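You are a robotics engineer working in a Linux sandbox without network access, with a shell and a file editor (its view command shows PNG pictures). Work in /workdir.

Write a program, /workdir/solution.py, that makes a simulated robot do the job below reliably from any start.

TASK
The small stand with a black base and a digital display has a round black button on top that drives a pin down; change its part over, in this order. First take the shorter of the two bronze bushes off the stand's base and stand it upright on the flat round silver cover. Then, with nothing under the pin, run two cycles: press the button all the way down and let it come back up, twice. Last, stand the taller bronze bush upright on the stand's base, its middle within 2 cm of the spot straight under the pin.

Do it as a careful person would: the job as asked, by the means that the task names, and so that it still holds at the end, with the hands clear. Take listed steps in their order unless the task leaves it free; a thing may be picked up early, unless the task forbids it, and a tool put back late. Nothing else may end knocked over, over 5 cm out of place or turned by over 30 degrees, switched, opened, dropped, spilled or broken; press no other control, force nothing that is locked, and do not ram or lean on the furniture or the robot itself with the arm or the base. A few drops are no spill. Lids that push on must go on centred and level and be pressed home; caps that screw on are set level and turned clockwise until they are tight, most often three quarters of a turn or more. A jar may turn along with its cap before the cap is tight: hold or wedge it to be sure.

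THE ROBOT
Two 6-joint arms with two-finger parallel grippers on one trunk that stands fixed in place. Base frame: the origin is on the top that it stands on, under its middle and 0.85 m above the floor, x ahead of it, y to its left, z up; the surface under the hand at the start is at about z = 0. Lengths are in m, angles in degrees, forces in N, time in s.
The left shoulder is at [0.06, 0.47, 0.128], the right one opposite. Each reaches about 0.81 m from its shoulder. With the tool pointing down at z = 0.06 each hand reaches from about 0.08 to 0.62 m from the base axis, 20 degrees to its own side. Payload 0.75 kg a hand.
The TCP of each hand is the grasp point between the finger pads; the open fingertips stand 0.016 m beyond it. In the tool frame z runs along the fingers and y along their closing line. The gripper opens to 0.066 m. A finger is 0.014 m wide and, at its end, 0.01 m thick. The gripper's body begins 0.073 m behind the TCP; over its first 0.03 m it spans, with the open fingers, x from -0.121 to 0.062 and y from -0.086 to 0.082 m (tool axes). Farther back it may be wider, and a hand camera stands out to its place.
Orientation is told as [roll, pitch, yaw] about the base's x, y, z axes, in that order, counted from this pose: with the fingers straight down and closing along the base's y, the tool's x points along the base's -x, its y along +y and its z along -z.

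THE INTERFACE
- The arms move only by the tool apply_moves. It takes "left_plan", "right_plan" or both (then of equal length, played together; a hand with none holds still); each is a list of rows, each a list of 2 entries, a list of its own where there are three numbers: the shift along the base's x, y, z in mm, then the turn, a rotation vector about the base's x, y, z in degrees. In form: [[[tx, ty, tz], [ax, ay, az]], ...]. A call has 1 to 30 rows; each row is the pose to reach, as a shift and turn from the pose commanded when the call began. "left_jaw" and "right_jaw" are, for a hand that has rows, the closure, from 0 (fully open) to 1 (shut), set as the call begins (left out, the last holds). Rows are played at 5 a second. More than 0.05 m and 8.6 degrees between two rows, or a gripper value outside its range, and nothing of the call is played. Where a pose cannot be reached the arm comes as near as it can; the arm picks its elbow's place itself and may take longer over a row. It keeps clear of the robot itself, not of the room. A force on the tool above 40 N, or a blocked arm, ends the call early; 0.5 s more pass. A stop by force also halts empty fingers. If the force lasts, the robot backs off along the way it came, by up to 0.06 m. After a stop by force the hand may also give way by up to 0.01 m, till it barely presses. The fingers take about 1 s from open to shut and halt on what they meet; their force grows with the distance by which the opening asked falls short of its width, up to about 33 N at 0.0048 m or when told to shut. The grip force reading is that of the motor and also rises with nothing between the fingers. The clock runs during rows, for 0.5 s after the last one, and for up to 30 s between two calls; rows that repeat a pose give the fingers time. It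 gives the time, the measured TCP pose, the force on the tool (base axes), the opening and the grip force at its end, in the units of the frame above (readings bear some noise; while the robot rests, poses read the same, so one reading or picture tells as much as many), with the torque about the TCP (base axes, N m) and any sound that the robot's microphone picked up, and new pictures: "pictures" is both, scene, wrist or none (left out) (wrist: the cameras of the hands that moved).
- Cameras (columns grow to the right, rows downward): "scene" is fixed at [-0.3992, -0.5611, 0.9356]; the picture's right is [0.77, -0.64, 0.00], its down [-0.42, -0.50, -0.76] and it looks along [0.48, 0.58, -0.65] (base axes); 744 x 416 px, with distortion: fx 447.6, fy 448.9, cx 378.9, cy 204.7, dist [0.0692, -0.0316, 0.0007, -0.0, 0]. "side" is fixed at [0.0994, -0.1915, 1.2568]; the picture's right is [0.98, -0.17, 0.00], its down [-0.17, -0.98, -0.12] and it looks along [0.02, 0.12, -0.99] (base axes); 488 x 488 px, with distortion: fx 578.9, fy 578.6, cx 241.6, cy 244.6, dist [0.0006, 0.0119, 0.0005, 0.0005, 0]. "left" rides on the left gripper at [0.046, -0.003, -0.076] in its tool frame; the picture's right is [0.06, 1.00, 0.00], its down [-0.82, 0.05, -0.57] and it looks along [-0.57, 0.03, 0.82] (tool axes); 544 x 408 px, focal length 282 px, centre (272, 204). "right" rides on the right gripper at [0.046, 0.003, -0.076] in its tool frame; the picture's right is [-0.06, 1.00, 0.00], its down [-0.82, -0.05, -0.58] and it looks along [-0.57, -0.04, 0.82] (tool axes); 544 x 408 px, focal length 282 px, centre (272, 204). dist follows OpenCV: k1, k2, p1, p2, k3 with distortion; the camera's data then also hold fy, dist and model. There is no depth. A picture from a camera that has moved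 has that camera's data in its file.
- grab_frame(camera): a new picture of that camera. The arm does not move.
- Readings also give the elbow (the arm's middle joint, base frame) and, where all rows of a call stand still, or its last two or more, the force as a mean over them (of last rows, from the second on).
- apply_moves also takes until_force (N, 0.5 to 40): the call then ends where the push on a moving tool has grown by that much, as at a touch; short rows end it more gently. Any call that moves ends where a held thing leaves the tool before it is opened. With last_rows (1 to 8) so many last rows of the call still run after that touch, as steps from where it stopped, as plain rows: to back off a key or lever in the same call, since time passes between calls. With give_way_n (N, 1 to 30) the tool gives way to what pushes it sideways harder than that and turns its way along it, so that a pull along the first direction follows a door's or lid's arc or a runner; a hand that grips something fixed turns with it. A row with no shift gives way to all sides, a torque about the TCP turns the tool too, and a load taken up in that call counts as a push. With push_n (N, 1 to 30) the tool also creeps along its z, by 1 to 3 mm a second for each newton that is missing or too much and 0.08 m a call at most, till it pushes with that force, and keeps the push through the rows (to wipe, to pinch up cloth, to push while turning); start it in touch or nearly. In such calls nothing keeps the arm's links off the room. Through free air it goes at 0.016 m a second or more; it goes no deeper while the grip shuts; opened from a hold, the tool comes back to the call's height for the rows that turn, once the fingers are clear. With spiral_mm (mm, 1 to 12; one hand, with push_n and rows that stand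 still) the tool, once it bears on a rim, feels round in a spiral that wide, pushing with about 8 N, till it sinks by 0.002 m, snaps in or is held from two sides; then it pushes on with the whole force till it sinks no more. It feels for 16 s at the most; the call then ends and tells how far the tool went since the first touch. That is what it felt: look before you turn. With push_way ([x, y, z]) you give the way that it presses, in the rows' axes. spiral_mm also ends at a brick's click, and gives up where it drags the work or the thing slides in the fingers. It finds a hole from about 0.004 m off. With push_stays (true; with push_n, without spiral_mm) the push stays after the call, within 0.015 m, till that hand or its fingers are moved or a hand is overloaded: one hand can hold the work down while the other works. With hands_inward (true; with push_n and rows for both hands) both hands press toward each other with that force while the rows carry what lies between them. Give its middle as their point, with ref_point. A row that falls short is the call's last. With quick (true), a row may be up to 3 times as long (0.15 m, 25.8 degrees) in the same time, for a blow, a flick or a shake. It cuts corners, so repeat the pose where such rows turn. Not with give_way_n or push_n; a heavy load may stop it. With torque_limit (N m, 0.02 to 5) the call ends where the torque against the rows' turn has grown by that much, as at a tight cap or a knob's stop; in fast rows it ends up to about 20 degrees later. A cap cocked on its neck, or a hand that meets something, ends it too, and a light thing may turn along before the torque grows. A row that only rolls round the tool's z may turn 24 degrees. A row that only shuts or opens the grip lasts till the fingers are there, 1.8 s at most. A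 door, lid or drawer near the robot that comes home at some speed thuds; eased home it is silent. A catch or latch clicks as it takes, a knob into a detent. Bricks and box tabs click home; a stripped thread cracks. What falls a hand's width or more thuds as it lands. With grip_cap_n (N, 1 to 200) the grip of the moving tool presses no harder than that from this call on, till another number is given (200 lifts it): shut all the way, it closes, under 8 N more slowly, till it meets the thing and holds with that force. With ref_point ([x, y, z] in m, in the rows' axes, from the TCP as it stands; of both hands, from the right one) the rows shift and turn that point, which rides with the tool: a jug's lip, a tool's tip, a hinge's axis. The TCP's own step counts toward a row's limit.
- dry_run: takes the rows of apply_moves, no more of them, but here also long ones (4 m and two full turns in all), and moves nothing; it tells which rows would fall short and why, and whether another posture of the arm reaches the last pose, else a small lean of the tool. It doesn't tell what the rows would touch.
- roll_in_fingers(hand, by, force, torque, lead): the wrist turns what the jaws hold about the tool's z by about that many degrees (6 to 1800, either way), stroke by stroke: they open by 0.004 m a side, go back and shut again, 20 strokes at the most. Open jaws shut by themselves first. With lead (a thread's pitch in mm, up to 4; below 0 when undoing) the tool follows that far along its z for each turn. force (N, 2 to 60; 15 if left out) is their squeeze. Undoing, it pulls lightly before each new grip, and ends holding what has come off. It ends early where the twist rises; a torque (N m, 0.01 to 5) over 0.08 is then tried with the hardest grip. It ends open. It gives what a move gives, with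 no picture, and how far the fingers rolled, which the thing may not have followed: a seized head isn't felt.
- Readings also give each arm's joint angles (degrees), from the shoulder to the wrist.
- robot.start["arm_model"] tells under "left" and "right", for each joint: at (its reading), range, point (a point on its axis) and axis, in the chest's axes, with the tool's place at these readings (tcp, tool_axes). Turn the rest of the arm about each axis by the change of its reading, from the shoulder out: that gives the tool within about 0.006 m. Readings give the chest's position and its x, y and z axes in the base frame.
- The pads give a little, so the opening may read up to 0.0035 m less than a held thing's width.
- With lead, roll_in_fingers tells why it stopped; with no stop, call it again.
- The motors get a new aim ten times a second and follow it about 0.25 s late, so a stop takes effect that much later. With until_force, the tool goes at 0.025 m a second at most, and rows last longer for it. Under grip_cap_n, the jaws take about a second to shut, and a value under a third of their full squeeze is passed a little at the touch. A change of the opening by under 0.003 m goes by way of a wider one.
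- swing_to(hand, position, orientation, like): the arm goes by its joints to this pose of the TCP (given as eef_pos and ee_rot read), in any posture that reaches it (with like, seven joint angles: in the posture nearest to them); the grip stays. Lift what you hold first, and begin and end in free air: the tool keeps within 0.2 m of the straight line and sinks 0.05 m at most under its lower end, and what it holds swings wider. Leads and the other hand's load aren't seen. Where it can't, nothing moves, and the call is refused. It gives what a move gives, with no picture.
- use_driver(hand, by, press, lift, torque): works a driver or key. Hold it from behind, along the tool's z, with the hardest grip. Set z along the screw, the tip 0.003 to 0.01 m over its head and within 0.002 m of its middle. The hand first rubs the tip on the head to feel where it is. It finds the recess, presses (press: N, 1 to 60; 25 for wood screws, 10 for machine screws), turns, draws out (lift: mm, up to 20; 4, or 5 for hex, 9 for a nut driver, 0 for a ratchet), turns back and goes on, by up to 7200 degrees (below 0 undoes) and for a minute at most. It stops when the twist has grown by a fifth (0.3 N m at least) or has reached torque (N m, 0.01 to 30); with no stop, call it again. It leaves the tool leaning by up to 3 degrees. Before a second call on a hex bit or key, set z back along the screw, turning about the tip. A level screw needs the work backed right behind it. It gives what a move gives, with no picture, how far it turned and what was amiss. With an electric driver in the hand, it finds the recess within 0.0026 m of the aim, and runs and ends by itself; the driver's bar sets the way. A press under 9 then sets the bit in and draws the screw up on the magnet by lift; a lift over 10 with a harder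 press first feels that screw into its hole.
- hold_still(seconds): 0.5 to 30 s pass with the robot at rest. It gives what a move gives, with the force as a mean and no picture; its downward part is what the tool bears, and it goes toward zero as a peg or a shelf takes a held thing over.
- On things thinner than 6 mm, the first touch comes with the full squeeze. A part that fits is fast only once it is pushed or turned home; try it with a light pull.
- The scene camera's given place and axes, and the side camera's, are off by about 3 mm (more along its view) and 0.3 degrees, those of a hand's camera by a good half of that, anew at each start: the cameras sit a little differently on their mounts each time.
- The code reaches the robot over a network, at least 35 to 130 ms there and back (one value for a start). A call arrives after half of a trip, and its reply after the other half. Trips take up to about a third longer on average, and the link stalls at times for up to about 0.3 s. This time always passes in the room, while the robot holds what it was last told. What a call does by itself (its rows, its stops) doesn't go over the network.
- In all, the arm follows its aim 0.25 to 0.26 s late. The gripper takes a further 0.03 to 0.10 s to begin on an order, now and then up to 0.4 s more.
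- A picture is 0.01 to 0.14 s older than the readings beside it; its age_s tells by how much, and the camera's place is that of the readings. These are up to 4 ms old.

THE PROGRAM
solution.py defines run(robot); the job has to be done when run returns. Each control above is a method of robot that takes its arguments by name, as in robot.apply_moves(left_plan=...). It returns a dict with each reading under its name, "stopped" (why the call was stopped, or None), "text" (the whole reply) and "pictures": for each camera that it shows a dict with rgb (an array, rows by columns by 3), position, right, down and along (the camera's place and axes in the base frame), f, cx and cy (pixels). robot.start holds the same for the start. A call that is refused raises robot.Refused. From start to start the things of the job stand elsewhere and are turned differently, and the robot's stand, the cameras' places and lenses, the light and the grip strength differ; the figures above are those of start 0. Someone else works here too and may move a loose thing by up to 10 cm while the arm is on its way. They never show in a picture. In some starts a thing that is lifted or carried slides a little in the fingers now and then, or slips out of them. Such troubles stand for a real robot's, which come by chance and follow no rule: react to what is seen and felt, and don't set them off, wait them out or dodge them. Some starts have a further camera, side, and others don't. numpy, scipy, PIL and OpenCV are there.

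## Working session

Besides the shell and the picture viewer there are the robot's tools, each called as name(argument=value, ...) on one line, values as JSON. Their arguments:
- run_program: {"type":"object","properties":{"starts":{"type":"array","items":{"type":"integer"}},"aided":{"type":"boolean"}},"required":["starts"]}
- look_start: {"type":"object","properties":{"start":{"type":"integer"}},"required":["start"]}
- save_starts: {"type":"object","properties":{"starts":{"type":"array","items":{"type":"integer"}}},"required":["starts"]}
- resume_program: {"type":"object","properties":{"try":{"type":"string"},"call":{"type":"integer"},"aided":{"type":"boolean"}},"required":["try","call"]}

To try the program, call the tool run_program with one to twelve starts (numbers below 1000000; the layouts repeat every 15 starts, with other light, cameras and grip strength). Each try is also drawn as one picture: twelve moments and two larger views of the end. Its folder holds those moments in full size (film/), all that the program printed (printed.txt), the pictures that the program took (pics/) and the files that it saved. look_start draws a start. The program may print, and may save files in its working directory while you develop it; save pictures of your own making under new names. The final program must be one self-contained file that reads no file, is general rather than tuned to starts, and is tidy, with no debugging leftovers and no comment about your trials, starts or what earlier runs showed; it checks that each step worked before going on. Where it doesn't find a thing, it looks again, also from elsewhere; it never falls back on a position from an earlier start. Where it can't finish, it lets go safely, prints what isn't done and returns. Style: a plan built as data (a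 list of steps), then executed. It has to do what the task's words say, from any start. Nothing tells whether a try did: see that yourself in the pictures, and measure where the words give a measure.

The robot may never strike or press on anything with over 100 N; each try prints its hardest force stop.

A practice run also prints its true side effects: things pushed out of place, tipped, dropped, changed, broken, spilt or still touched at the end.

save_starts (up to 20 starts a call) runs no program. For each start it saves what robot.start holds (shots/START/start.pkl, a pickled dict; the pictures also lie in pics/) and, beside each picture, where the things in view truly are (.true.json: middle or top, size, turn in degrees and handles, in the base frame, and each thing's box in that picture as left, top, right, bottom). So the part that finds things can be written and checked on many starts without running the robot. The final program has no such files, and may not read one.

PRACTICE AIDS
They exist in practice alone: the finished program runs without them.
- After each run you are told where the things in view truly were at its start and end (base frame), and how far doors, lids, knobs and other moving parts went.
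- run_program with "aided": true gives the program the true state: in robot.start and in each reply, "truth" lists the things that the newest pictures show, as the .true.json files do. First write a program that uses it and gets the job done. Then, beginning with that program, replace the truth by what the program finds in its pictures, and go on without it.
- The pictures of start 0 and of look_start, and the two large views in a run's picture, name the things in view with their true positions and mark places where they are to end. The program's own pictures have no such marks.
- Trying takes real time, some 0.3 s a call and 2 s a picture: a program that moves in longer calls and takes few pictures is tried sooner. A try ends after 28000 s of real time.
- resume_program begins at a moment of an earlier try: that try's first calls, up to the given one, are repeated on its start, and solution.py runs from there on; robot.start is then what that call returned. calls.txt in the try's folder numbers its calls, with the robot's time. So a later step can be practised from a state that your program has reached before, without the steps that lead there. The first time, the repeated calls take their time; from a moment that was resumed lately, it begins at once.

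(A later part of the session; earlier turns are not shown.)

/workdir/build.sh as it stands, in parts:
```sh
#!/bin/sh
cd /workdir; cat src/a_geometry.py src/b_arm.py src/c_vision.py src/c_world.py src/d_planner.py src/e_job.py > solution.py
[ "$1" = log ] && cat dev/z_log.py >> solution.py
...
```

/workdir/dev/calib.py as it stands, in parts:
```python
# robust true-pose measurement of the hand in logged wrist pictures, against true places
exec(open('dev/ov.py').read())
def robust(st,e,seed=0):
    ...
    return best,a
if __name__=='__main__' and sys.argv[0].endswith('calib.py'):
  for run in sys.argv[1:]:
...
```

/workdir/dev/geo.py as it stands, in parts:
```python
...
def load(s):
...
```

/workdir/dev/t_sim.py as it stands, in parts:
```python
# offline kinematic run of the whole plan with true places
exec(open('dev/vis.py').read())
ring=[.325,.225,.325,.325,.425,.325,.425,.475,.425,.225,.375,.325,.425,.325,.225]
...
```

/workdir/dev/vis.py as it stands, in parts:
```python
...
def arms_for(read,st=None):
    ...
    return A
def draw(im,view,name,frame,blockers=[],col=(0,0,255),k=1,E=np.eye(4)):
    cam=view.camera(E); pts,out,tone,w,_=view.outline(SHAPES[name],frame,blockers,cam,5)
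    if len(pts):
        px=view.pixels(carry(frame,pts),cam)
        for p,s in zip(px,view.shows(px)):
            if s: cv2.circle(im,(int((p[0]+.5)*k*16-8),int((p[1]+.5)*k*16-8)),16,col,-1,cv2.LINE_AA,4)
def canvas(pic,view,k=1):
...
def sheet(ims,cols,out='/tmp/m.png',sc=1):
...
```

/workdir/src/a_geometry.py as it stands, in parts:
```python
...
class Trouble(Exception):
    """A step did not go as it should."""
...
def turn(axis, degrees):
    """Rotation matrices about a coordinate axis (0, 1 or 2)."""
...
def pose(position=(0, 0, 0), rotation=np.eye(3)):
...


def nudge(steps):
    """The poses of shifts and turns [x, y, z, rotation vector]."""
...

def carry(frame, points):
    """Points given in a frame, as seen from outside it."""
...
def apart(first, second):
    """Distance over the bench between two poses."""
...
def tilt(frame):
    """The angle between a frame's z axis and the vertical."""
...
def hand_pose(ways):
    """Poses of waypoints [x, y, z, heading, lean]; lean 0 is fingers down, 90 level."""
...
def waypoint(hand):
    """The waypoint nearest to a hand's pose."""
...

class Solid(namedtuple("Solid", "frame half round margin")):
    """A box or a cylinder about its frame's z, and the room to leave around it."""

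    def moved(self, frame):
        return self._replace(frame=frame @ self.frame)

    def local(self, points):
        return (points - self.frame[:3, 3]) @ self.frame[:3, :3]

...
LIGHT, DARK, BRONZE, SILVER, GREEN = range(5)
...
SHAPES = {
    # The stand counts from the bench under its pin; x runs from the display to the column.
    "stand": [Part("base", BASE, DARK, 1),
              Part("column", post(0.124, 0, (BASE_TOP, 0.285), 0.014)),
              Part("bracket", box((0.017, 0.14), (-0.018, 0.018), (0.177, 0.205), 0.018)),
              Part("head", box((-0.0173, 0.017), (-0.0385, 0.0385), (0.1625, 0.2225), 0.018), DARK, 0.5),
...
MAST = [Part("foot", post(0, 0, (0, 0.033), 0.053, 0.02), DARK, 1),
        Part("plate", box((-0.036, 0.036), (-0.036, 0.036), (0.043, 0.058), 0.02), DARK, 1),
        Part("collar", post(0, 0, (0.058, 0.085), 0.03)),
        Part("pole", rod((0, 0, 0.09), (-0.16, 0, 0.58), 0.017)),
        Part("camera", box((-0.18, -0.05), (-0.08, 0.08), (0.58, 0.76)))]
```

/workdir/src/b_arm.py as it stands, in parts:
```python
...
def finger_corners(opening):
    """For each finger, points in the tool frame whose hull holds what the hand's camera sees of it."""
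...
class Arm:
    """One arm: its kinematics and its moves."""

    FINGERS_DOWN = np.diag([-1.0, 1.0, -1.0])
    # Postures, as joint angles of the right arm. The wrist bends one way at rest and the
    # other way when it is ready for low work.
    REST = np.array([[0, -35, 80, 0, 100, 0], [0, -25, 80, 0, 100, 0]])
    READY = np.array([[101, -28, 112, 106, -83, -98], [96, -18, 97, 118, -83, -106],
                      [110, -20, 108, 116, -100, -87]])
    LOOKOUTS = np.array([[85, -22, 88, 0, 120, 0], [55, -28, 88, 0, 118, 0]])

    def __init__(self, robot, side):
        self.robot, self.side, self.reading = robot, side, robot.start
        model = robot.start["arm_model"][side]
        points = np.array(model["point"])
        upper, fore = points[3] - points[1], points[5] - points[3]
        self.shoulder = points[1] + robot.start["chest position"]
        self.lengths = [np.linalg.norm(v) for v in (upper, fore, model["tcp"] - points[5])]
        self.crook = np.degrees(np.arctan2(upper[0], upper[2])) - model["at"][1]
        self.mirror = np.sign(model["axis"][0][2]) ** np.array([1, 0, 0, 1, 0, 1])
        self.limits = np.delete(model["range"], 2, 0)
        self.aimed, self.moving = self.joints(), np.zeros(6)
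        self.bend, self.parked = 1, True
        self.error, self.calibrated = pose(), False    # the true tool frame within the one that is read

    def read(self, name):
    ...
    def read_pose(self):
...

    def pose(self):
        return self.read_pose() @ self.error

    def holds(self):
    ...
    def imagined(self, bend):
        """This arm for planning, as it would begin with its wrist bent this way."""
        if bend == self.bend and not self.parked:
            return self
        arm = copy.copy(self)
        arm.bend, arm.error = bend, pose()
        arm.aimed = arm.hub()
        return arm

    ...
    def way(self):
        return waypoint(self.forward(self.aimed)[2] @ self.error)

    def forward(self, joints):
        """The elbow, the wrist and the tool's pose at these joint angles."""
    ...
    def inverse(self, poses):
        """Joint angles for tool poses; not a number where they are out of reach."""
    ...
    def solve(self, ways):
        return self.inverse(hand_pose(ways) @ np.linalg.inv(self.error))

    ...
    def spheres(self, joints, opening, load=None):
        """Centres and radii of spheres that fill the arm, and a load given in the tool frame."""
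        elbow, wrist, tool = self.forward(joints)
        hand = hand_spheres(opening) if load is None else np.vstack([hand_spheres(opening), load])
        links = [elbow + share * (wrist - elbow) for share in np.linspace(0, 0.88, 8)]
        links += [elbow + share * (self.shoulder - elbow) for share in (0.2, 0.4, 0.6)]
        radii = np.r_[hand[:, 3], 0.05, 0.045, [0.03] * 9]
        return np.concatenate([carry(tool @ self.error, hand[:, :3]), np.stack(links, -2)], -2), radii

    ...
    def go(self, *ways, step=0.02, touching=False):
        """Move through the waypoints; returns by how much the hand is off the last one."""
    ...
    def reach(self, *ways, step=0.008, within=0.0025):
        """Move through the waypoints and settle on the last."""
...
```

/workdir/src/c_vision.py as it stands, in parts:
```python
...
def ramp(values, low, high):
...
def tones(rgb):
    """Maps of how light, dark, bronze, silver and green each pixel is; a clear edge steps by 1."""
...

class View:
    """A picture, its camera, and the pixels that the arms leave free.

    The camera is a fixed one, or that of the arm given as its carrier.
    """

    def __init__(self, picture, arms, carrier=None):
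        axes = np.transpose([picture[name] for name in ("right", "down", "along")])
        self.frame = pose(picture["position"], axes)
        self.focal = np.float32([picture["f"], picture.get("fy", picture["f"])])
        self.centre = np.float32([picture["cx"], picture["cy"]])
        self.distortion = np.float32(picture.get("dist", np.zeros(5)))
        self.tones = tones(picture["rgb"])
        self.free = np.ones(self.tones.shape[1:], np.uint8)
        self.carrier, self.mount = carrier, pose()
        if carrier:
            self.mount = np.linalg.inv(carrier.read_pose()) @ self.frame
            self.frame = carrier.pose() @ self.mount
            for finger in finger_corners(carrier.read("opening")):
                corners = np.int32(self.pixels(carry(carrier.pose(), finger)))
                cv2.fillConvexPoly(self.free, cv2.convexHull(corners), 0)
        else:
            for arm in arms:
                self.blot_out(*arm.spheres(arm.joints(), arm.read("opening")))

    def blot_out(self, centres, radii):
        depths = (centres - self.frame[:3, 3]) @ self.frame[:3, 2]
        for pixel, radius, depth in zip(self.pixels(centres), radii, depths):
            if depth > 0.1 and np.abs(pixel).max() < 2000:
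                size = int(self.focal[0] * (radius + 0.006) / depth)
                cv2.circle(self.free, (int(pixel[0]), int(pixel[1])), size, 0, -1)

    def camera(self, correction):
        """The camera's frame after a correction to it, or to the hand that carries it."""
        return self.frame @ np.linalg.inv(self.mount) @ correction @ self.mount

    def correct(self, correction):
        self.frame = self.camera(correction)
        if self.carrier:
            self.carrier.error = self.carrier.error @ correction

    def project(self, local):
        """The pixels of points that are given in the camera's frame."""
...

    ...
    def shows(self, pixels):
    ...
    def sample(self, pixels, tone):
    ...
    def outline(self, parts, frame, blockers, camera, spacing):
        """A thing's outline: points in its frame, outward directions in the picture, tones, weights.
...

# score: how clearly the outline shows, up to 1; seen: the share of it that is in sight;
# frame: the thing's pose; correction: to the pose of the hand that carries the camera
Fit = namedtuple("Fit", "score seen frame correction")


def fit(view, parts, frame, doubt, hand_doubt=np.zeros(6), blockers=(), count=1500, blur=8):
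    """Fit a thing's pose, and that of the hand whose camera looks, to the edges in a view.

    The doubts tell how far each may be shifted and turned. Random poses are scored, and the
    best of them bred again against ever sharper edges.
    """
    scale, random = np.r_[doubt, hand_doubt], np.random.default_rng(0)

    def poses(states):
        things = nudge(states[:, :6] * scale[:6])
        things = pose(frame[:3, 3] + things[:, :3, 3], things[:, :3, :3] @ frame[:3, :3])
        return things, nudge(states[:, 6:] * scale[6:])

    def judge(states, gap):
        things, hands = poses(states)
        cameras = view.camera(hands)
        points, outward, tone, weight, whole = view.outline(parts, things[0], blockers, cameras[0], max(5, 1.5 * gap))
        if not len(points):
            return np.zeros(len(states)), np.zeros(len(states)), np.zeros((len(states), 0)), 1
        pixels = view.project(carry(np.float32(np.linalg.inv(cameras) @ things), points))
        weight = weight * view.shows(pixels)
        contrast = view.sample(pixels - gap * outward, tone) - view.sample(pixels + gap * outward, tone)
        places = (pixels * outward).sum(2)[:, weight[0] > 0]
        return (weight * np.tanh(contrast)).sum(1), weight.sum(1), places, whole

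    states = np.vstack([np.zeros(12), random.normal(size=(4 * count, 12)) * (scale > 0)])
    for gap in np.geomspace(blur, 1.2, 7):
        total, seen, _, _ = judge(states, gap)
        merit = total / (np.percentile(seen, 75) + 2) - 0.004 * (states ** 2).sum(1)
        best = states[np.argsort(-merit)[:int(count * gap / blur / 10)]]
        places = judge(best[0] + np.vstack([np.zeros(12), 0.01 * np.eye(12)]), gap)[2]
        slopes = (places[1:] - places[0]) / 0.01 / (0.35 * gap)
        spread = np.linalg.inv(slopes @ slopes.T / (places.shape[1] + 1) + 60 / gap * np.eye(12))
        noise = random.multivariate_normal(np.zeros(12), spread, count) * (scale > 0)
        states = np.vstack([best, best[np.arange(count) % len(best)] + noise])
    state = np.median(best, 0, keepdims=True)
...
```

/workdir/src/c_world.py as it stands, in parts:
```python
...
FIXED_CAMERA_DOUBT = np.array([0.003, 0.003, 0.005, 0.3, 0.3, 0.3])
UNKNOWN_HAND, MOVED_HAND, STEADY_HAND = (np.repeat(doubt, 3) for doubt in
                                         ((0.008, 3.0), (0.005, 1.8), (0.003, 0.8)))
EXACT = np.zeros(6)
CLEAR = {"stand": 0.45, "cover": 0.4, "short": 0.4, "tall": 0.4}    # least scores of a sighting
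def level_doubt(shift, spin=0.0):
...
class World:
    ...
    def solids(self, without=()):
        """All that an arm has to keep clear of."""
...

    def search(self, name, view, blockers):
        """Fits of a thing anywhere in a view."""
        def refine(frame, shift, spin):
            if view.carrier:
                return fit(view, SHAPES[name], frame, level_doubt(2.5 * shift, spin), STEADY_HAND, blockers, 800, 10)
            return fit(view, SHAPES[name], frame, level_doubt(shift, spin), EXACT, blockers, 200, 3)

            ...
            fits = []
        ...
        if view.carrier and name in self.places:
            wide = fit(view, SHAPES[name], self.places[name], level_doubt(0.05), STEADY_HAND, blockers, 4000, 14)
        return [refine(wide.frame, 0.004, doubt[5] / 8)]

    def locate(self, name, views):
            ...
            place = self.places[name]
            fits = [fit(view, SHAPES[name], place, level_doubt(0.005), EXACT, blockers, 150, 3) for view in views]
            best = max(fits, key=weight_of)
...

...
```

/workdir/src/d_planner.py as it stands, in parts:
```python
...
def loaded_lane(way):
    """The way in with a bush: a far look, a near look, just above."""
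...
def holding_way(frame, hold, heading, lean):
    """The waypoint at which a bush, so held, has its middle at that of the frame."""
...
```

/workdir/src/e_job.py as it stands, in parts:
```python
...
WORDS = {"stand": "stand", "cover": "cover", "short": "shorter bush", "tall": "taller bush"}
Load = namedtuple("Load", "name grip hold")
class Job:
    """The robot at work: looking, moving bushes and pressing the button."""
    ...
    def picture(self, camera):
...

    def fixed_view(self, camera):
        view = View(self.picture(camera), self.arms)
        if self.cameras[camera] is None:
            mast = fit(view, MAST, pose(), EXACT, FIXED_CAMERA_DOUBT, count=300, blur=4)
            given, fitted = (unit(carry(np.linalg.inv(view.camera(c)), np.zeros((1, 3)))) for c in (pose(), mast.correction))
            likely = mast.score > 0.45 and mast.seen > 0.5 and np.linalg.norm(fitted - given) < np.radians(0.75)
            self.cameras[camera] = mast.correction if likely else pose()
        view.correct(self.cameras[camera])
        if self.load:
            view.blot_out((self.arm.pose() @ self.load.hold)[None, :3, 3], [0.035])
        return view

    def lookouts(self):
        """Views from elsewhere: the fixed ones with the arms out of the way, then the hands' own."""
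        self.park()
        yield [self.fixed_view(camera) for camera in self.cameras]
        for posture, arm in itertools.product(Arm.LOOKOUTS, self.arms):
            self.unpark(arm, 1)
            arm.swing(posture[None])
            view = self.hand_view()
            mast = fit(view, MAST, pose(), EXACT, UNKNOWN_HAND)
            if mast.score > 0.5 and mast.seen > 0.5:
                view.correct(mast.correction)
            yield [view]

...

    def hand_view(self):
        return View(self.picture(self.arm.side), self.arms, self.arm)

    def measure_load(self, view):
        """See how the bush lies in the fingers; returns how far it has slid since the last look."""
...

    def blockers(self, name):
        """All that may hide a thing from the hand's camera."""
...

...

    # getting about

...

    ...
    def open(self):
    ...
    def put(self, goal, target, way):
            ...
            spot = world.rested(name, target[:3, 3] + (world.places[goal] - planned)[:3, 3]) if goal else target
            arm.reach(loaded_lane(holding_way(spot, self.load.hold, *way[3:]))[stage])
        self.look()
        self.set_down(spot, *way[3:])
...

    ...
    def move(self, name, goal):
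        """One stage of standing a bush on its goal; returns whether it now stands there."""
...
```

```bash
cd /workdir; cp -r src src_v1; python3 - <<'EOF'
def edit(p,*pairs):
    s=open(p).read()
    for a,b in pairs:
        assert a in s,(p,a); s=s.replace(a,b)
    open(p,'w').write(s)
def between(p,a,b,new):
    s=open(p).read(); i=s.index(a); j=s.index(b,i) if b else len(s); open(p,'w').write(s[:i]+new+s[j:])
edit('src/a_geometry.py',('''class Solid(namedtuple''','''class Estimate:
    """Six small errors that are learnt as the job goes on, with a square root of their covariance."""

    def __init__(self, doubts):
        self.value, self.root = np.zeros(6), np.diag(doubts)

    def loosen(self, doubts):
        self.root = np.linalg.cholesky(self.root @ self.root.T + np.diag(doubts) ** 2)

    def learn(self, step, narrowing):
        self.value, self.root = self.value + self.root @ step, self.root @ narrowing


class Solid(namedtuple'''))
edit('src/b_arm.py',
('''    LOOKOUTS = np.array([[85, -22, 88, 0, 120, 0], [55, -28, 88, 0, 118, 0]])
''','''    LOOKOUTS = np.array([[85, -22, 88, 0, 120, 0], [55, -28, 88, 0, 118, 0]])
    # By about so much each joint may truly stand off its reading, and that may change in a small move.
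    OFFSET = np.array([1.4, 0.8, 0.8, 2.5, 2.3, 3.0])
    DRIFT = np.array([0.15, 0.2, 0.2, 0.25, 0.25, 0.3])
'''),
('''        self.error, self.calibrated = pose(), False    # the true tool frame within the one that is read
''','''        self.offsets, self.measured_at = Estimate(self.OFFSET), self.joints()
'''),
('''    def pose(self):
        return self.read_pose() @ self.error
''','''    def pose(self, offsets=None):
        """Where the hand truly is, by these offsets of the joints or by the ones learnt so far."""
        joints, offsets = self.joints(), self.offsets.value if offsets is None else offsets
        return self.read_pose() @ np.linalg.inv(self.forward(joints)[2]) @ self.forward(joints + offsets)[2]

    def drift(self):
        """Trust the learnt offsets the less, the farther the arm has moved since they were measured."""
        moved, self.measured_at = np.linalg.norm(self.joints() - self.measured_at), self.joints()
        self.offsets.loosen(self.DRIFT * min(1 + moved / 40, 3))
'''),
('''        arm.bend, arm.error = bend, pose()
''','''        arm.bend = bend
'''),
('''waypoint(self.forward(self.aimed)[2] @ self.error)''','''waypoint(self.forward(self.aimed + self.offsets.value)[2])'''),
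('''self.inverse(hand_pose(ways) @ np.linalg.inv(self.error))''','''self.inverse(hand_pose(ways)) - self.offsets.value'''),
('''        elbow, wrist, tool = self.forward(joints)
        hand =''','''        elbow, wrist, tool = self.forward(joints + self.offsets.value)
        hand ='''),
('carry(tool @ self.error, hand','carry(tool, hand'),
('''            self.error, self.calibrated = pose(), False
''',''))
between('src/c_vision.py','class View:','    def blot_out','''class View:
    """A picture, its camera, and the pixels that the arms leave free.

    The camera is that of the arm given as its carrier, and then its errors are the offsets of that
    arm's joints; or it is a fixed one, and they are its own shift and turn.
    """

    def __init__(self, picture, errors, carrier=None):
        axes = np.transpose([picture[name] for name in ("right", "down", "along")])
        self.given, self.errors, self.carrier = pose(picture["position"], axes), errors, carrier
        self.frame = self.camera(errors.value)
        self.focal = np.float32([picture["f"], picture.get("fy", picture["f"])])
        self.centre = np.float32([picture["cx"], picture["cy"]])
        self.distortion = np.float32(picture.get("dist", np.zeros(5)))
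        self.tones = tones(picture["rgb"])
        self.free = np.ones(self.tones.shape[1:], np.uint8)
        if carrier:
            for finger in finger_corners(carrier.read("opening")):
                corners = np.int32(self.pixels(carry(carrier.pose(), finger)))
                cv2.fillConvexPoly(self.free, cv2.convexHull(corners), 0)

    def camera(self, errors):
        """The camera's true frame, given its errors."""
        if self.carrier:
            return self.carrier.pose(errors) @ np.linalg.inv(self.carrier.read_pose()) @ self.given
        return self.given @ nudge(errors)

    def learn(self, sighting):
        self.errors.learn(sighting.step, sighting.narrowing)
        self.frame = self.camera(self.errors.value)

''')
between('src/c_vision.py','    def camera(self, correction)','    def project','')
between('src/c_vision.py','# score: how clearly',None,'''# score: how clearly the outline shows, up to 1; seen: the share of it that is in sight;
# frame: the thing's pose; step, narrowing: what that tells about the errors of the view
Sighting = namedtuple("Sighting", "score seen frame step narrowing")
EDGE_ERROR = 0.6     # pixels


def fit(view, parts, frame, doubt, looseness=0.0, blockers=(), count=1500, blur=8):
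    """Fit a thing's pose, and the errors of the view, to the edges in that view.

    The doubt tells how far the thing may be shifted and turned, the looseness by how many times
    their own doubt the errors may change. Random poses are scored, and the best of them bred
    again against ever sharper edges.
    """
    free, random = np.r_[doubt, [looseness] * 6] > 0, np.random.default_rng(0)

    def poses(states):
        things = nudge(states[:, :6] * doubt)
        things = pose(frame[:3, 3] + things[:, :3, 3], things[:, :3, :3] @ frame[:3, :3])
        steps = looseness * states[:None if looseness else 1, 6:]
        return things, view.camera(view.errors.value + steps @ view.errors.root.T)

    def judge(states, gap):
        """For each state the contrast along the outline, the weight in sight, and where the edges lie."""
        things, cameras = poses(states)
        points, outward, tone, weight, whole = view.outline(parts, things[0], blockers, cameras[0], max(5, 1.5 * gap))
        if not len(points):
            return np.zeros(len(states)), np.zeros(len(states)), np.zeros((len(states), 0)), 1
        pixels = view.project(carry(np.float32(np.linalg.inv(cameras) @ things), points))
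        weight = weight * view.shows(pixels)
        contrast = view.sample(pixels - gap * outward, tone) - view.sample(pixels + gap * outward, tone)
        edges = (pixels * outward).sum(2)[:, weight[0] > 0]
        return (weight * np.tanh(contrast)).sum(1), weight.sum(1), edges, whole

    def stiffness(state, gap):
        """The mean square of the pixels by which the edges move as the state changes."""
        edges = judge(state + np.vstack([np.zeros(12), 0.01 * np.eye(12)]), gap)[2]
        slopes = (edges[1:] - edges[0]) / 0.01
        return slopes @ slopes.T / (edges.shape[1] + 1)

    states = np.vstack([np.zeros(12), random.normal(size=(4 * count, 12)) * free])
    for gap in np.geomspace(blur, 1.2, 7):
        total, seen, _, _ = judge(states, gap)
        merit = total / (np.percentile(seen, 75) + 2) - 0.004 * (states ** 2).sum(1)
        best = states[np.argsort(-merit)[:int(count * gap / blur / 10)]]
        spread = np.linalg.inv(stiffness(best[0], gap) / (0.35 * gap) ** 2 + 60 / gap * np.eye(12))
        noise = random.multivariate_normal(np.zeros(12), spread, count) * free
        states = np.vstack([best, best[np.arange(count) % len(best)] + noise])
    state = np.median(best, 0)
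    (total,), (seen,), _, whole = judge(state[None], 2.0)
    # In directions that the edges tell little about, keep to what was known before.
    remaining = np.linalg.inv(np.eye(12) + stiffness(state, 2.0) / EDGE_ERROR ** 2)
    state = state - remaining @ state
    narrowing = looseness * np.linalg.cholesky(remaining[6:, 6:]) if looseness else np.eye(6)
    return Sighting(total / (seen + 2), seen / whole, poses(state[None])[0][0], looseness * state[6:], narrowing)
''')
edit('src/c_world.py',
('''UNKNOWN_HAND, MOVED_HAND, STEADY_HAND = (np.repeat(doubt, 3) for doubt in
                                         ((0.008, 3.0), (0.005, 1.8), (0.003, 0.8)))
''',''),('spin), STEADY_HAND,','spin), 1,'),('level_doubt(0.05), STEADY_HAND,','level_doubt(0.05), 1,'),('spin), EXACT,','spin), 0,'),('level_doubt(0.005), EXACT,','level_doubt(0.005), 0,'))
between('src/e_job.py','    def fixed_view','    def lookouts','''    def fixed_view(self, camera):
        first = self.cameras[camera] is None
        if first:
            self.cameras[camera] = Estimate(FIXED_CAMERA_DOUBT)
        view = View(self.picture(camera), self.cameras[camera])
        for arm in self.arms:
            view.blot_out(*arm.spheres(arm.joints(), arm.read("opening")))
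        if self.load:
            view.blot_out((self.arm.pose() @ self.load.hold)[None, :3, 3], [0.035])
        if first:
            mast = fit(view, MAST, pose(), EXACT, 1, count=300, blur=4)
            if mast.score > 0.45 and mast.seen > 0.5 and np.linalg.norm(mast.step) < 2.5:
                view.learn(mast)
        return view

    def hand_view(self):
        self.arm.drift()
        return View(self.picture(self.arm.side), self.arm.offsets, self.arm)

''')
edit('src/e_job.py',('''            mast = fit(view, MAST, pose(), EXACT, UNKNOWN_HAND)
            if mast.score > 0.5 and mast.seen > 0.5:
                view.correct(mast.correction)
''','''            mast = fit(view, MAST, pose(), EXACT, 1)
            if mast.score > 0.6 and mast.seen > 0.5:
                view.learn(mast)
'''),('''    def hand_view(self):
        return View(self.picture(self.arm.side), self.arms, self.arm)

''',''))
between('src/e_job.py','    def blockers(self','    # getting about','''    def sight(self, view, name, shift):
        """Fit a thing near where it was, with ever more doubt until it shows clearly."""
        held = [SHAPES[self.load.name][0].solid.moved(self.arm.pose() @ self.load.hold)] if self.load else []
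        place, blockers = self.world.places[name], self.world.solids([name]) + held
        doubt, sightings = level_doubt(shift, 8 * (tilt(place) > 45)), []
        for boldness in (1, 1.7, 2.8):
            sightings.append(fit(view, SHAPES[name], place, boldness * doubt, boldness, blockers, 1500, 10))
            if sightings[-1].score > 0.78 or (name == "stand" and sightings[-1].seen < 0.3):
                break
        if name != "stand" and max(sighting.score for sighting in sightings) < 0.6:
            sightings += self.world.search(name, view, blockers)
        return max(enumerate(sightings), key=lambda e: e[1].score * (e[1].seen > 0.25) - 0.04 * min(e[0], 3))[1]

    def look(self, *names, arrived=False):
        """Measure the hand, its load and the named things by the hand's camera; returns the view.

        When the hand has just arrived, the stand, wherever it shows, tells most about it.
        """
        view = self.hand_view()
        if self.load:
            self.measure_load(view)
        if arrived or "stand" in names:
            stand = self.sight(view, "stand", 0)
            if stand.score > 0.65 and stand.seen > 0.4:
                view.learn(stand)
            elif arrived and "stand" in names:
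                raise Trouble("the stand is not where it was")
        for name in names:
            if name not in (None, "stand"):
                found = self.sight(view, name, 0.008 if arrived else 0.004)
                if found.score < 0.5 or found.seen <= 0.25:
                    self.world.lost.add(name)
                    raise Trouble(f"the {WORDS[name]} is not where it was")
                view.learn(found)
                self.world.places[name] = found.frame
        return view

''')
edit('src/e_job.py',('''            arm.reach(loaded_lane(holding_way(spot, self.load.hold, *way[3:]))[stage])
''','''            arm.go(loaded_lane(holding_way(spot, self.load.hold, *way[3:]))[stage], step=0.008)
'''))
EOF
cat > dev/ov.py <<'EOF'
# usage: ov.py run cols scale n n n ...   overlays of logged fits
exec(open('dev/vis.py').read())
def entries(run):
    D=pickle.load(open(glob.glob(f'runs/{run}*/log.pkl')[0],'rb')); return D['start'],{e['n']:e for e in D['log']}
def arms_of(st,e):
    A=arms_for(st,st)
    for a,r in zip(A,e['reads']): a.reading=r; a.bend=int(np.sign(a.joints()[4]))
    return A
def view_of(st,e,f=None):
    A=arms_of(st,e); car={a.side:a for a in A}.get(e['cam']); est=car.offsets if car else Estimate(FIXED_CAMERA_DOUBT)
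    if f and 'value' in f: est.value,est.root=f['value'],f['root']
    return View(e['pic'],est,car)
if __name__=='__main__' and sys.argv[0].endswith('ov.py'):
    st,L=entries(sys.argv[1]); ims=[]; k=float(sys.argv[3])
    for n in map(int,sys.argv[4:]):
        e=L[n]; im=canvas(e['pic'],view_of(st,e),k); best={}
        for f in e['fits']:
            key=(f['name'],f['doubt'][2]>0 and f['doubt'][3]>0)
            if f['name'] in SHAPES and (key not in best or f['fit'][0]>best[key]['fit'][0]): best[key]=f
        txt=str(n)
        for f in best.values():
            v=view_of(st,e,f); v.learn(Sighting(*f['fit'])); draw(im,v,f['name'],f['fit'][2],[Solid(*b) for b in f['blockers']],dict(stand=(0,0,255),cover=(255,0,255)).get(f['name'],(0,255,0)),k); txt+=' %s %.2f'%(f['name'],f['fit'][0])
        if e['cam'] in('left','right'): im=np.ascontiguousarray(im[::-1,::-1])
        cv2.putText(im,txt,(4,16),0,.55,(0,255,255),2); ims.append(im)
    sheet(ims,int(sys.argv[2]))
EOF
sed -i 's/,k=1,E=np.eye(4)):/,k=1):/; s/cam=view.camera(E);/cam=view.frame;/' dev/vis.py
cat > dev/replay.py <<'EOF'
# replay the hand-camera looks of a logged run through the present code (positions are reset to the logged fixed-camera ones + truth)
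exec(open('dev/ov.py').read())
def replay(run,verbose=True):
    st,L=entries(run); st=dict(st,pictures={}); j=Job(types.SimpleNamespace(start=st)); out=[]; W=j.world
    looks={}; cur=None
    for l in open(glob.glob(f'runs/{run}*/log.txt')[0]):
        if l.startswith('LOOK'): cur=l
        elif l.startswith('pic') and cur: looks[int(l.split()[1])]=cur; cur=None
    S=None; last={}
    for n,l in looks.items():
        e=L[n]; names=eval(l[5:l.index(')')+1]); arrived='True' in l
        for a,r in zip(j.arms,e['reads']): a.reading=r; a.bend=int(np.sign(a.joints()[4]))
        j.arm={a.side:a for a in j.arms}[e['cam']]; j.picture=lambda c:e['pic']; W.lost=set()
        S=e['places']['stand']; d=S[:3,3]-e['truth']['stand']
        old=dict(W.places); W.places={'stand':S}
        for k in e['places']:
            if k!='stand': W.places[k]=old[k] if k in old and not arrived else (pose(e['truth'][k]+d) if apart(pose(e['truth'][k]),e['places'][k])<.035 else e['places'][k])
        j.load=e['load'] and Load(e['load'][0],None,e['load'][1])
        got=[]; s0=Job.sight
        def sight(view,name,shift):
            r=s0(j,view,name,shift)
            if r.seen>.25: got.append('%s%.2f/%.1f'%(name[:2],r.score,r.seen)+('' if name=='stand' else '(%s)'%','.join('%.0f'%x for x in ((r.frame[:3,3]-e['truth'][name]-d)*1000)[:2])))
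            return r
        j.sight=sight
        try: j.look(*names,arrived=arrived)
        except Trouble as t: got.append('TROUBLE')
        if j.load: got.append('held(%s)'%','.join('%.0f'%x for x in ((j.arm.pose()@j.load.hold)[:3,3]-e['truth'][j.load.name]-d)*1000))
        out.append('%d%s:%s'%(n,e['cam'][0],' '.join(got)))
    print(run,' | '.join(out).replace('0.','.'),'\n   offsets',[a.offsets.value.round(1) for a in j.arms],flush=True)
if sys.argv[0].endswith('replay.py'):
    for run in sys.argv[1:]: replay(run)
EOF
export OMP_NUM_THREADS=1; python3 dev/replay.py 012_start2 012_start0 & python3 dev/replay.py 012_start9 012_start6; wait
```

```text
012_start9 3r:st.84/.8 sh.87/1.0(-1,-0) | 4r:sh.80/1.0(-1,-1) | 5r:sh.85/1.0(-0,-1) | 9r:st.74/.5 co.61/.7(-1,1) held(-3,2,1) | 10r:co.46/.8(-1,1) TROUBLE held(-4,3,1) | 11r:held(-3,2,1) | 12r:st.60/1.0 sh.79/1.0(-2,1) co.53/.9(0,1) | 15r:st.87/.7 | 16r:st.83/.8 | 19r:st.84/.8 | 20r:st.85/.8 | 23r:ta.89/1.0(-1,0) | 24r:ta.89/1.0(-1,0) | 25r:ta.82/1.0(-1,-0) | 29r:held(5,0,1) | 30r:held(5,-1,1) | 31r:held(5,-0,0) | 32r:ta.83/1.0(2,-0) | 35l:ta.88/1.0(1,1) | 36l:ta.85/1.0(1,1) | 37l:ta.86/1.0(0,1) | 41l:st.77/.6 held(-2,1,-2) | 42l:st.93/.4 held(-2,1,-1) | 47l:st.88/.5 held(0,-0,-2) | 48l:st.83/.5 held(1,-1,-2) | 49l:held(-0,-0,-2) | 50l:st.84/.8 ta.90/1.0(-0,1) 
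   offsets [array([ 0.4,  0.6, -0.1, -3.2,  1.1, -0.7]), array([ 0.1, -0.5,  0.2, -0.7, -0.2,  4.2])]
012_start2 3r:st.88/.9 sh.90/1.0(0,-0) | 4r:sh.82/1.0(-18,20) | 7r:st.80/.5 sh.91/1.0(1,-1) | 8r:sh.87/1.0(0,-0) | 9r:sh.77/1.0(1,0) | 11r:sh.82/1.0(-0,-1) | 15r:held(1,9,1) | 16r:held(1,9,3) | 17r:held(3,9,1) | 20r:st.75/.3 co.72/.6(1,4) held(-0,6,-2) | 21r:co.44/.8(-0,4) TROUBLE held(0,5,-0) | 24r:co.58/.8(-1,4) held(-2,5,-2) | 25r:co.39/.6(-0,4) TROUBLE held(-1,4,-0) | 28r:st.72/.4 co.63/.8(-1,3) held(-1,4,-1) | 29r:co.40/.7(91,-92) TROUBLE held(-1,3,-1) | 32r:co.69/.7(1,1) held(-1,2,-1) | 33r:co.51/.8(0,1) held(-1,2,-0) | 34r:held(-0,2,0) | 35r:st.70/.9 sh.92/1.0(-4,2) co.69/.9(-4,2) | 38r:st.87/.7 | 39r:st.86/.8 | 42r:st.87/.8 | 43r:st.88/.8 | 46r:st.74/.7 ta.88/1.0(-1,-0) | 47r:ta.91/1.0(1,0) | 48r:ta.88/1.0(0,-0) | 52r:st.87/.7 held(-0,-0,0) | 53r:st.82/.6 held(-0,-0,0) | 54r:held(-1,-0,0) | 55r:st.87/.8 ta.91/1.0(1,0) 
   offsets [array([-1.6, -0.6, -0.1,  2.2,  3.8,  5.5]), array([0., 0., 0., 0., 0., 0.])]
012_start6 3r:st.69/.8 sh.87/1.0(-2,-0) | 4r:sh.80/1.0(-3,-2) | 5r:sh.82/1.0(-2,-2) | 9r:co.61/1.0(3,-4) held(4,-7,-0) | 10r:co.47/.9(3,-4) TROUBLE held(3,-6,-0) | 11r:held(4,-6,-1) | 12r:sh.78/1.0(2,-4) co.64/.8(-0,-2) | 15l:st.76/.7 | 16l:st.78/.8 | 19l:st.78/.8 | 20l:st.78/.8 | 23l:st.35/.9 ta.81/1.0(1,0) | 24l:ta.82/1.0(3,-0) | 25l:ta.90/1.0(3,-1) | 29l:st.77/.7 held(1,-1,1) | 30l:st.71/.5 held(-1,-1,-1) | 31l:held(-2,-1,-1) | 32l:st.73/.8 ta.89/1.0(0,-0) 
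   offsets [array([-0.4,  0.3, -1.2,  2. ,  2.7, -0.4]), array([-0.8, -0. ,  0.6,  3.1,  0.5, -4.4])]
012_start0 3r:st.82/.8 sh.91/1.0(2,0) | 4r:sh.82/1.0(-0,1) | 5r:sh.88/1.0(-1,1) | 9r:st.62/.3 co.78/1.0(6,-1) held(5,-2,0) | 10r:co.60/.8(6,-1) held(6,-1,1) | 11r:held(5,-1,0) | 12r:st.68/1.0 sh.89/1.0(3,-1) co.74/.9(4,-0) | 15r:st.82/.8 | 16r:st.87/.8 | 19r:st.85/.8 | 20r:st.85/.8 | 23l:ta.81/1.0(-1,-1) | 24l:ta.79/1.0(-2,-1) | 25l:ta.72/1.0(-2,-1) | 29l:held(1,-3,0) | 30l:held(-0,-3,1) | 31l:held(0,-3,2) | 32l:ta.80/1.0(1,-1) | 35l:st.58/.8 ta.87/1.0(-2,-4) | 36l:ta.84/1.0(-2,-3) | 37l:ta.81/1.0(-2,-3) | 41l:st.84/.7 held(0,0,1) | 42l:st.85/.6 held(-0,-0,0) | 43l:held(-0,0,0) | 44l:st.84/.8 ta.89/1.0(2,-0) 
   offsets [array([ 0.4, -0.9,  0.4,  2. , -0.9,  0.9]), array([ 0.8, -0.6,  0.4, -2. ,  0.1,  1.2])]
```

```bash
cd /workdir; cat > dev/t_cover.py <<'EOF'
exec(open('dev/ov.py').read())
import itertools
def cases(run):
    st,L=entries(run); st=dict(st,pictures={}); out=[]
    j=Job(types.SimpleNamespace(start=st)); W=j.world
    for n,e in L.items():
        names=[f['name'] for f in e['fits']]
        if e['cam'] in('left','right') and (n==3 or 'cover' in names):
            for a,r in zip(j.arms,e['reads']): a.reading=r; a.bend=int(np.sign(a.joints()[4]))
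            j.arm={a.side:a for a in j.arms}[e['cam']]; j.picture=lambda c:e['pic']; W.lost=set()
            W.places={k:pose(e['truth'][k]) for k in e['places']}; j.load=e['load'] and Load(e['load'][0],None,e['load'][1])
            if n==3: j.look('stand',arrived=True)
            else: yield j,n,e
mode=sys.argv[1]; old=tones
def tones(rgb):
    T=old(rgb)
    if mode[0]=='g': T[SILVER]*=float(mode[1:])
    if mode[0]=='c':
        f=cv2.GaussianBlur(rgb.astype(np.float32),(0,0),1.2); l=np.log(f+8); d=l[...,0]+l[...,2]-2*l[...,1]; light=f.mean(2)
        pale=(light>=np.percentile(light[light<245],75))&(light<245); d-=np.median(d[pale])
        T[SILVER]=np.clip(d,-.12,.12)*ramp(light,40,80)/float(mode[1:])
    return T
rng=np.random.default_rng(0); T=[];F=[];S=[]
for run in ['011_start4','012_start0','012_start1','012_start2','012_start6','012_start9','012_start12']:
    for j,n,e in cases(run):
        if run=='012_start2' and 23<n<32: continue
        v=j.hand_view(); C=j.world.places['cover']; held=[SHAPES['short'][0].solid.moved(j.arm.pose()@j.load.hold)] if j.load else []; B=j.world.solids(['cover'])+held
        r=fit(v,SHAPES['cover'],C,level_doubt(.006),1,B,800,10); T.append('%.2f'%r.score)
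        if j.load:
          for i in range(2):
            a=rng.uniform(0,6.28); D=pose(C[:3,3]+rng.uniform(.05,.1)*np.r_[np.cos(a),np.sin(a),0])
            r=fit(v,SHAPES['cover'],D,level_doubt(.012),1.7,B,800,10); F.append(r.score*(r.seen>.25)*(apart(r.frame,C)>.02))
            j.world.places['cover']=D; r=j.world.search('cover',v,B)[0]; j.world.places['cover']=C
            S.append('ok' if apart(r.frame,C)<.015 else '%.2f'%(r.score*(r.seen>.25)))
print(mode,'true',' '.join(T).replace('0.','.'),'\n  false',np.sort(F)[-8:].round(2),'\n  search',' '.join(S).replace('0.','.'))
EOF
export OMP_NUM_THREADS=1; (python3 dev/t_cover.py g1; python3 dev/t_cover.py c.03) & (python3 dev/t_cover.py g2; python3 dev/t_cover.py c.02); wait
```

```text
g2 true .68 .67 .95 .90 .78 .90 .78 .74 .91 .82 .51 .82 .54 .80 .77 .34 .82 .73 .61 .69 .93 .89 .93 
  false [0.5  0.52 0.53 0.53 0.57 0.64 0.69 0.76] 
  search ok ok ok ok ok ok ok ok ok ok ok .54 ok ok .59 .57 .43 ok .50 .46 ok ok .00 .00 ok ok .41 ok ok ok ok .00
g1 true .71 .55 .80 .77 .63 .73 .70 .65 .79 .68 .44 .71 .51 .69 .59 .23 .66 .62 .47 .55 .80 .72 .80 
  false [0.38 0.39 0.39 0.4  0.41 0.42 0.42 0.64] 
  search ok ok ok ok ok ok ok ok ok ok ok .54 ok ok .45 .42 ok ok .50 ok ok ok .00 .00 ok .42 .00 ok ok ok ok .00
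c.02 true .78 .62 .96 .90 .78 .90 .79 .76 .94 .82 .60 .81 .56 .81 .95 .87 .94 .74 .64 .71 .93 .80 .94 
  false [0.51 0.51 0.59 0.6  0.61 0.61 0.62 0.75] 
  search ok ok ok ok ok ok ok ok ok ok ok .49 .36 ok .47 .52 .46 ok .36 .47 ok ok .00 .00 ok ok .45 ok ok ok ok .00
c.03 true .66 .62 .91 .85 .66 .82 .75 .74 .86 .76 .45 .75 .52 .74 .87 .73 .79 .68 .59 .63 .87 .81 .89 
  false [0.52 0.54 0.54 0.55 0.57 0.58 0.7  0.72] 
  search ok ok ok ok ok ok ok ok ok ok ok .29 ok ok .48 .53 .37 ok .59 .40 ok ok .00 .00 ok ok .37 ok ok ok ok .00
```

```bash
cd /workdir; ls -la . src dev; cat build.sh; wc -l src/*
```

```text
.:
total 112
drwxr-xr-x 10 agent agent  4096 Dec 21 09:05 .
drwxr-xr-x 22 root  root   4096 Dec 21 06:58 ..
drwxr-xr-x  2 agent agent  4096 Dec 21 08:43 __pycache__
-rwxr-xr-x  1 agent agent   238 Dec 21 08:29 build.sh
drwxr-xr-x  2 agent agent  4096 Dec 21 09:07 dev
drwxr-xr-x  2 agent agent  4096 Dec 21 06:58 pics
drwxr-xr-x 22 agent agent  4096 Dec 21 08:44 runs
drwxr-xr-x 42 agent agent  4096 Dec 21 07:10 shots
-rw-r--r--  1 agent agent 69259 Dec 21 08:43 solution.py
drwxr-xr-x  2 agent agent  4096 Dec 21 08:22 src
drwxr-xr-x  2 agent agent  4096 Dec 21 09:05 src_v1
drwxr-xr-x  3 agent agent  4096 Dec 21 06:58 start0

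dev:
total 4916
drwxr-xr-x  2 agent agent    4096 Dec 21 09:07 .
drwxr-xr-x 10 agent agent    4096 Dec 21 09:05 ..
-rw-r--r--  1 agent agent    2698 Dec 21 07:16 ba.py
-rw-r--r--  1 agent agent    1386 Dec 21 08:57 calib.py
-rw-r--r--  1 agent agent     519 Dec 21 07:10 crop.py
-rw-r--r--  1 agent agent     977 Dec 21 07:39 e_swing.py
-rw-r--r--  1 agent agent    4812 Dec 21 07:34 e_truth.py
-rw-r--r--  1 agent agent    1358 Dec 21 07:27 fr.py
-rw-r--r--  1 agent agent     800 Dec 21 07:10 geo.py
-rw-r--r--  1 agent agent    2802 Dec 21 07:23 lib0.py
-rw-r--r--  1 agent agent     651 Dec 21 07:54 logmont.py
-rw-r--r--  1 agent agent 1238049 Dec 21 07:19 m1.png
-rw-r--r--  1 agent agent 1435140 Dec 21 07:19 m2.png
-rw-r--r--  1 agent agent 2202126 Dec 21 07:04 m3.png
-rw-r--r--  1 agent agent     587 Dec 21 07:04 mont.py
-rw-r--r--  1 agent agent    1496 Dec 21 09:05 ov.py
-rw-r--r--  1 agent agent    1030 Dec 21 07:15 rect.py
-rw-r--r--  1 agent agent     272 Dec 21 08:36 refit.py
-rw-r--r--  1 agent agent    2004 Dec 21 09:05 replay.py
-rw-r--r--  1 agent agent    1303 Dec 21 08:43 sum.py
-rw-r--r--  1 agent agent    2180 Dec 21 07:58 t_col.py
-rw-r--r--  1 agent agent    2220 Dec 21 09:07 t_cover.py
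-rw-r--r--  1 agent agent    1883 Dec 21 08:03 t_dims.py
-rw-r--r--  1 agent agent     672 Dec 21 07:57 t_fing.py
-rw-r--r--  1 agent agent    1437 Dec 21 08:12 t_fixed.py
-rw-r--r--  1 agent agent     675 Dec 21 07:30 t_kin.py
-rw-r--r--  1 agent agent    1460 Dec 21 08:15 t_mast.py
-rw-r--r--  1 agent agent    2775 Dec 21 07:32 t_plan.py
-rw-r--r--  1 agent agent    2594 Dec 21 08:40 t_sim.py
-rw-r--r--  1 agent agent     920 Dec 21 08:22 t_survey.py
-rw-r--r--  1 agent agent    1034 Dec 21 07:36 t_sw.py
-rw-r--r--  1 agent agent    1636 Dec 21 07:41 t_swing.py
-rw-r--r--  1 agent agent     870 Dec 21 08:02 t_wrist.py
-rw-r--r--  1 agent agent     879 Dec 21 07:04 tab.py
-rw-r--r--  1 agent agent    1997 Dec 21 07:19 top.py
-rw-r--r--  1 agent agent    1520 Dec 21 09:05 vis.py
-rw-r--r--  1 agent agent    4193 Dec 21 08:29 z_log.py
-rw-r--r--  1 agent agent     624 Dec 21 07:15 zoom.py

src:
total 84
drwxr-xr-x  2 agent agent  4096 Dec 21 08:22 .
drwxr-xr-x 10 agent agent  4096 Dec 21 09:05 ..
-rw-r--r--  1 agent agent  9813 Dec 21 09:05 a_geometry.py
-rw-r--r--  1 agent agent 13134 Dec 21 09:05 b_arm.py
-rw-r--r--  1 agent agent  9656 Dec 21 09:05 c_vision.py
-rw-r--r--  1 agent agent  5999 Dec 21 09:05 c_world.py
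-rw-r--r--  1 agent agent  7225 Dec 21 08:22 d_planner.py
-rw-r--r--  1 agent agent 20421 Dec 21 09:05 e_job.py
#!/bin/sh
cd /workdir; cat src/a_geometry.py src/b_arm.py src/c_vision.py src/c_world.py src/d_planner.py src/e_job.py > solution.py
[ "$1" = log ] && cat dev/z_log.py >> solution.py
python3 -m py_compile solution.py && wc -l solution.py
  221 src/a_geometry.py
  257 src/b_arm.py
  179 src/c_vision.py
  118 src/c_world.py
  149 src/d_planner.py
  434 src/e_job.py
 1358 total
```

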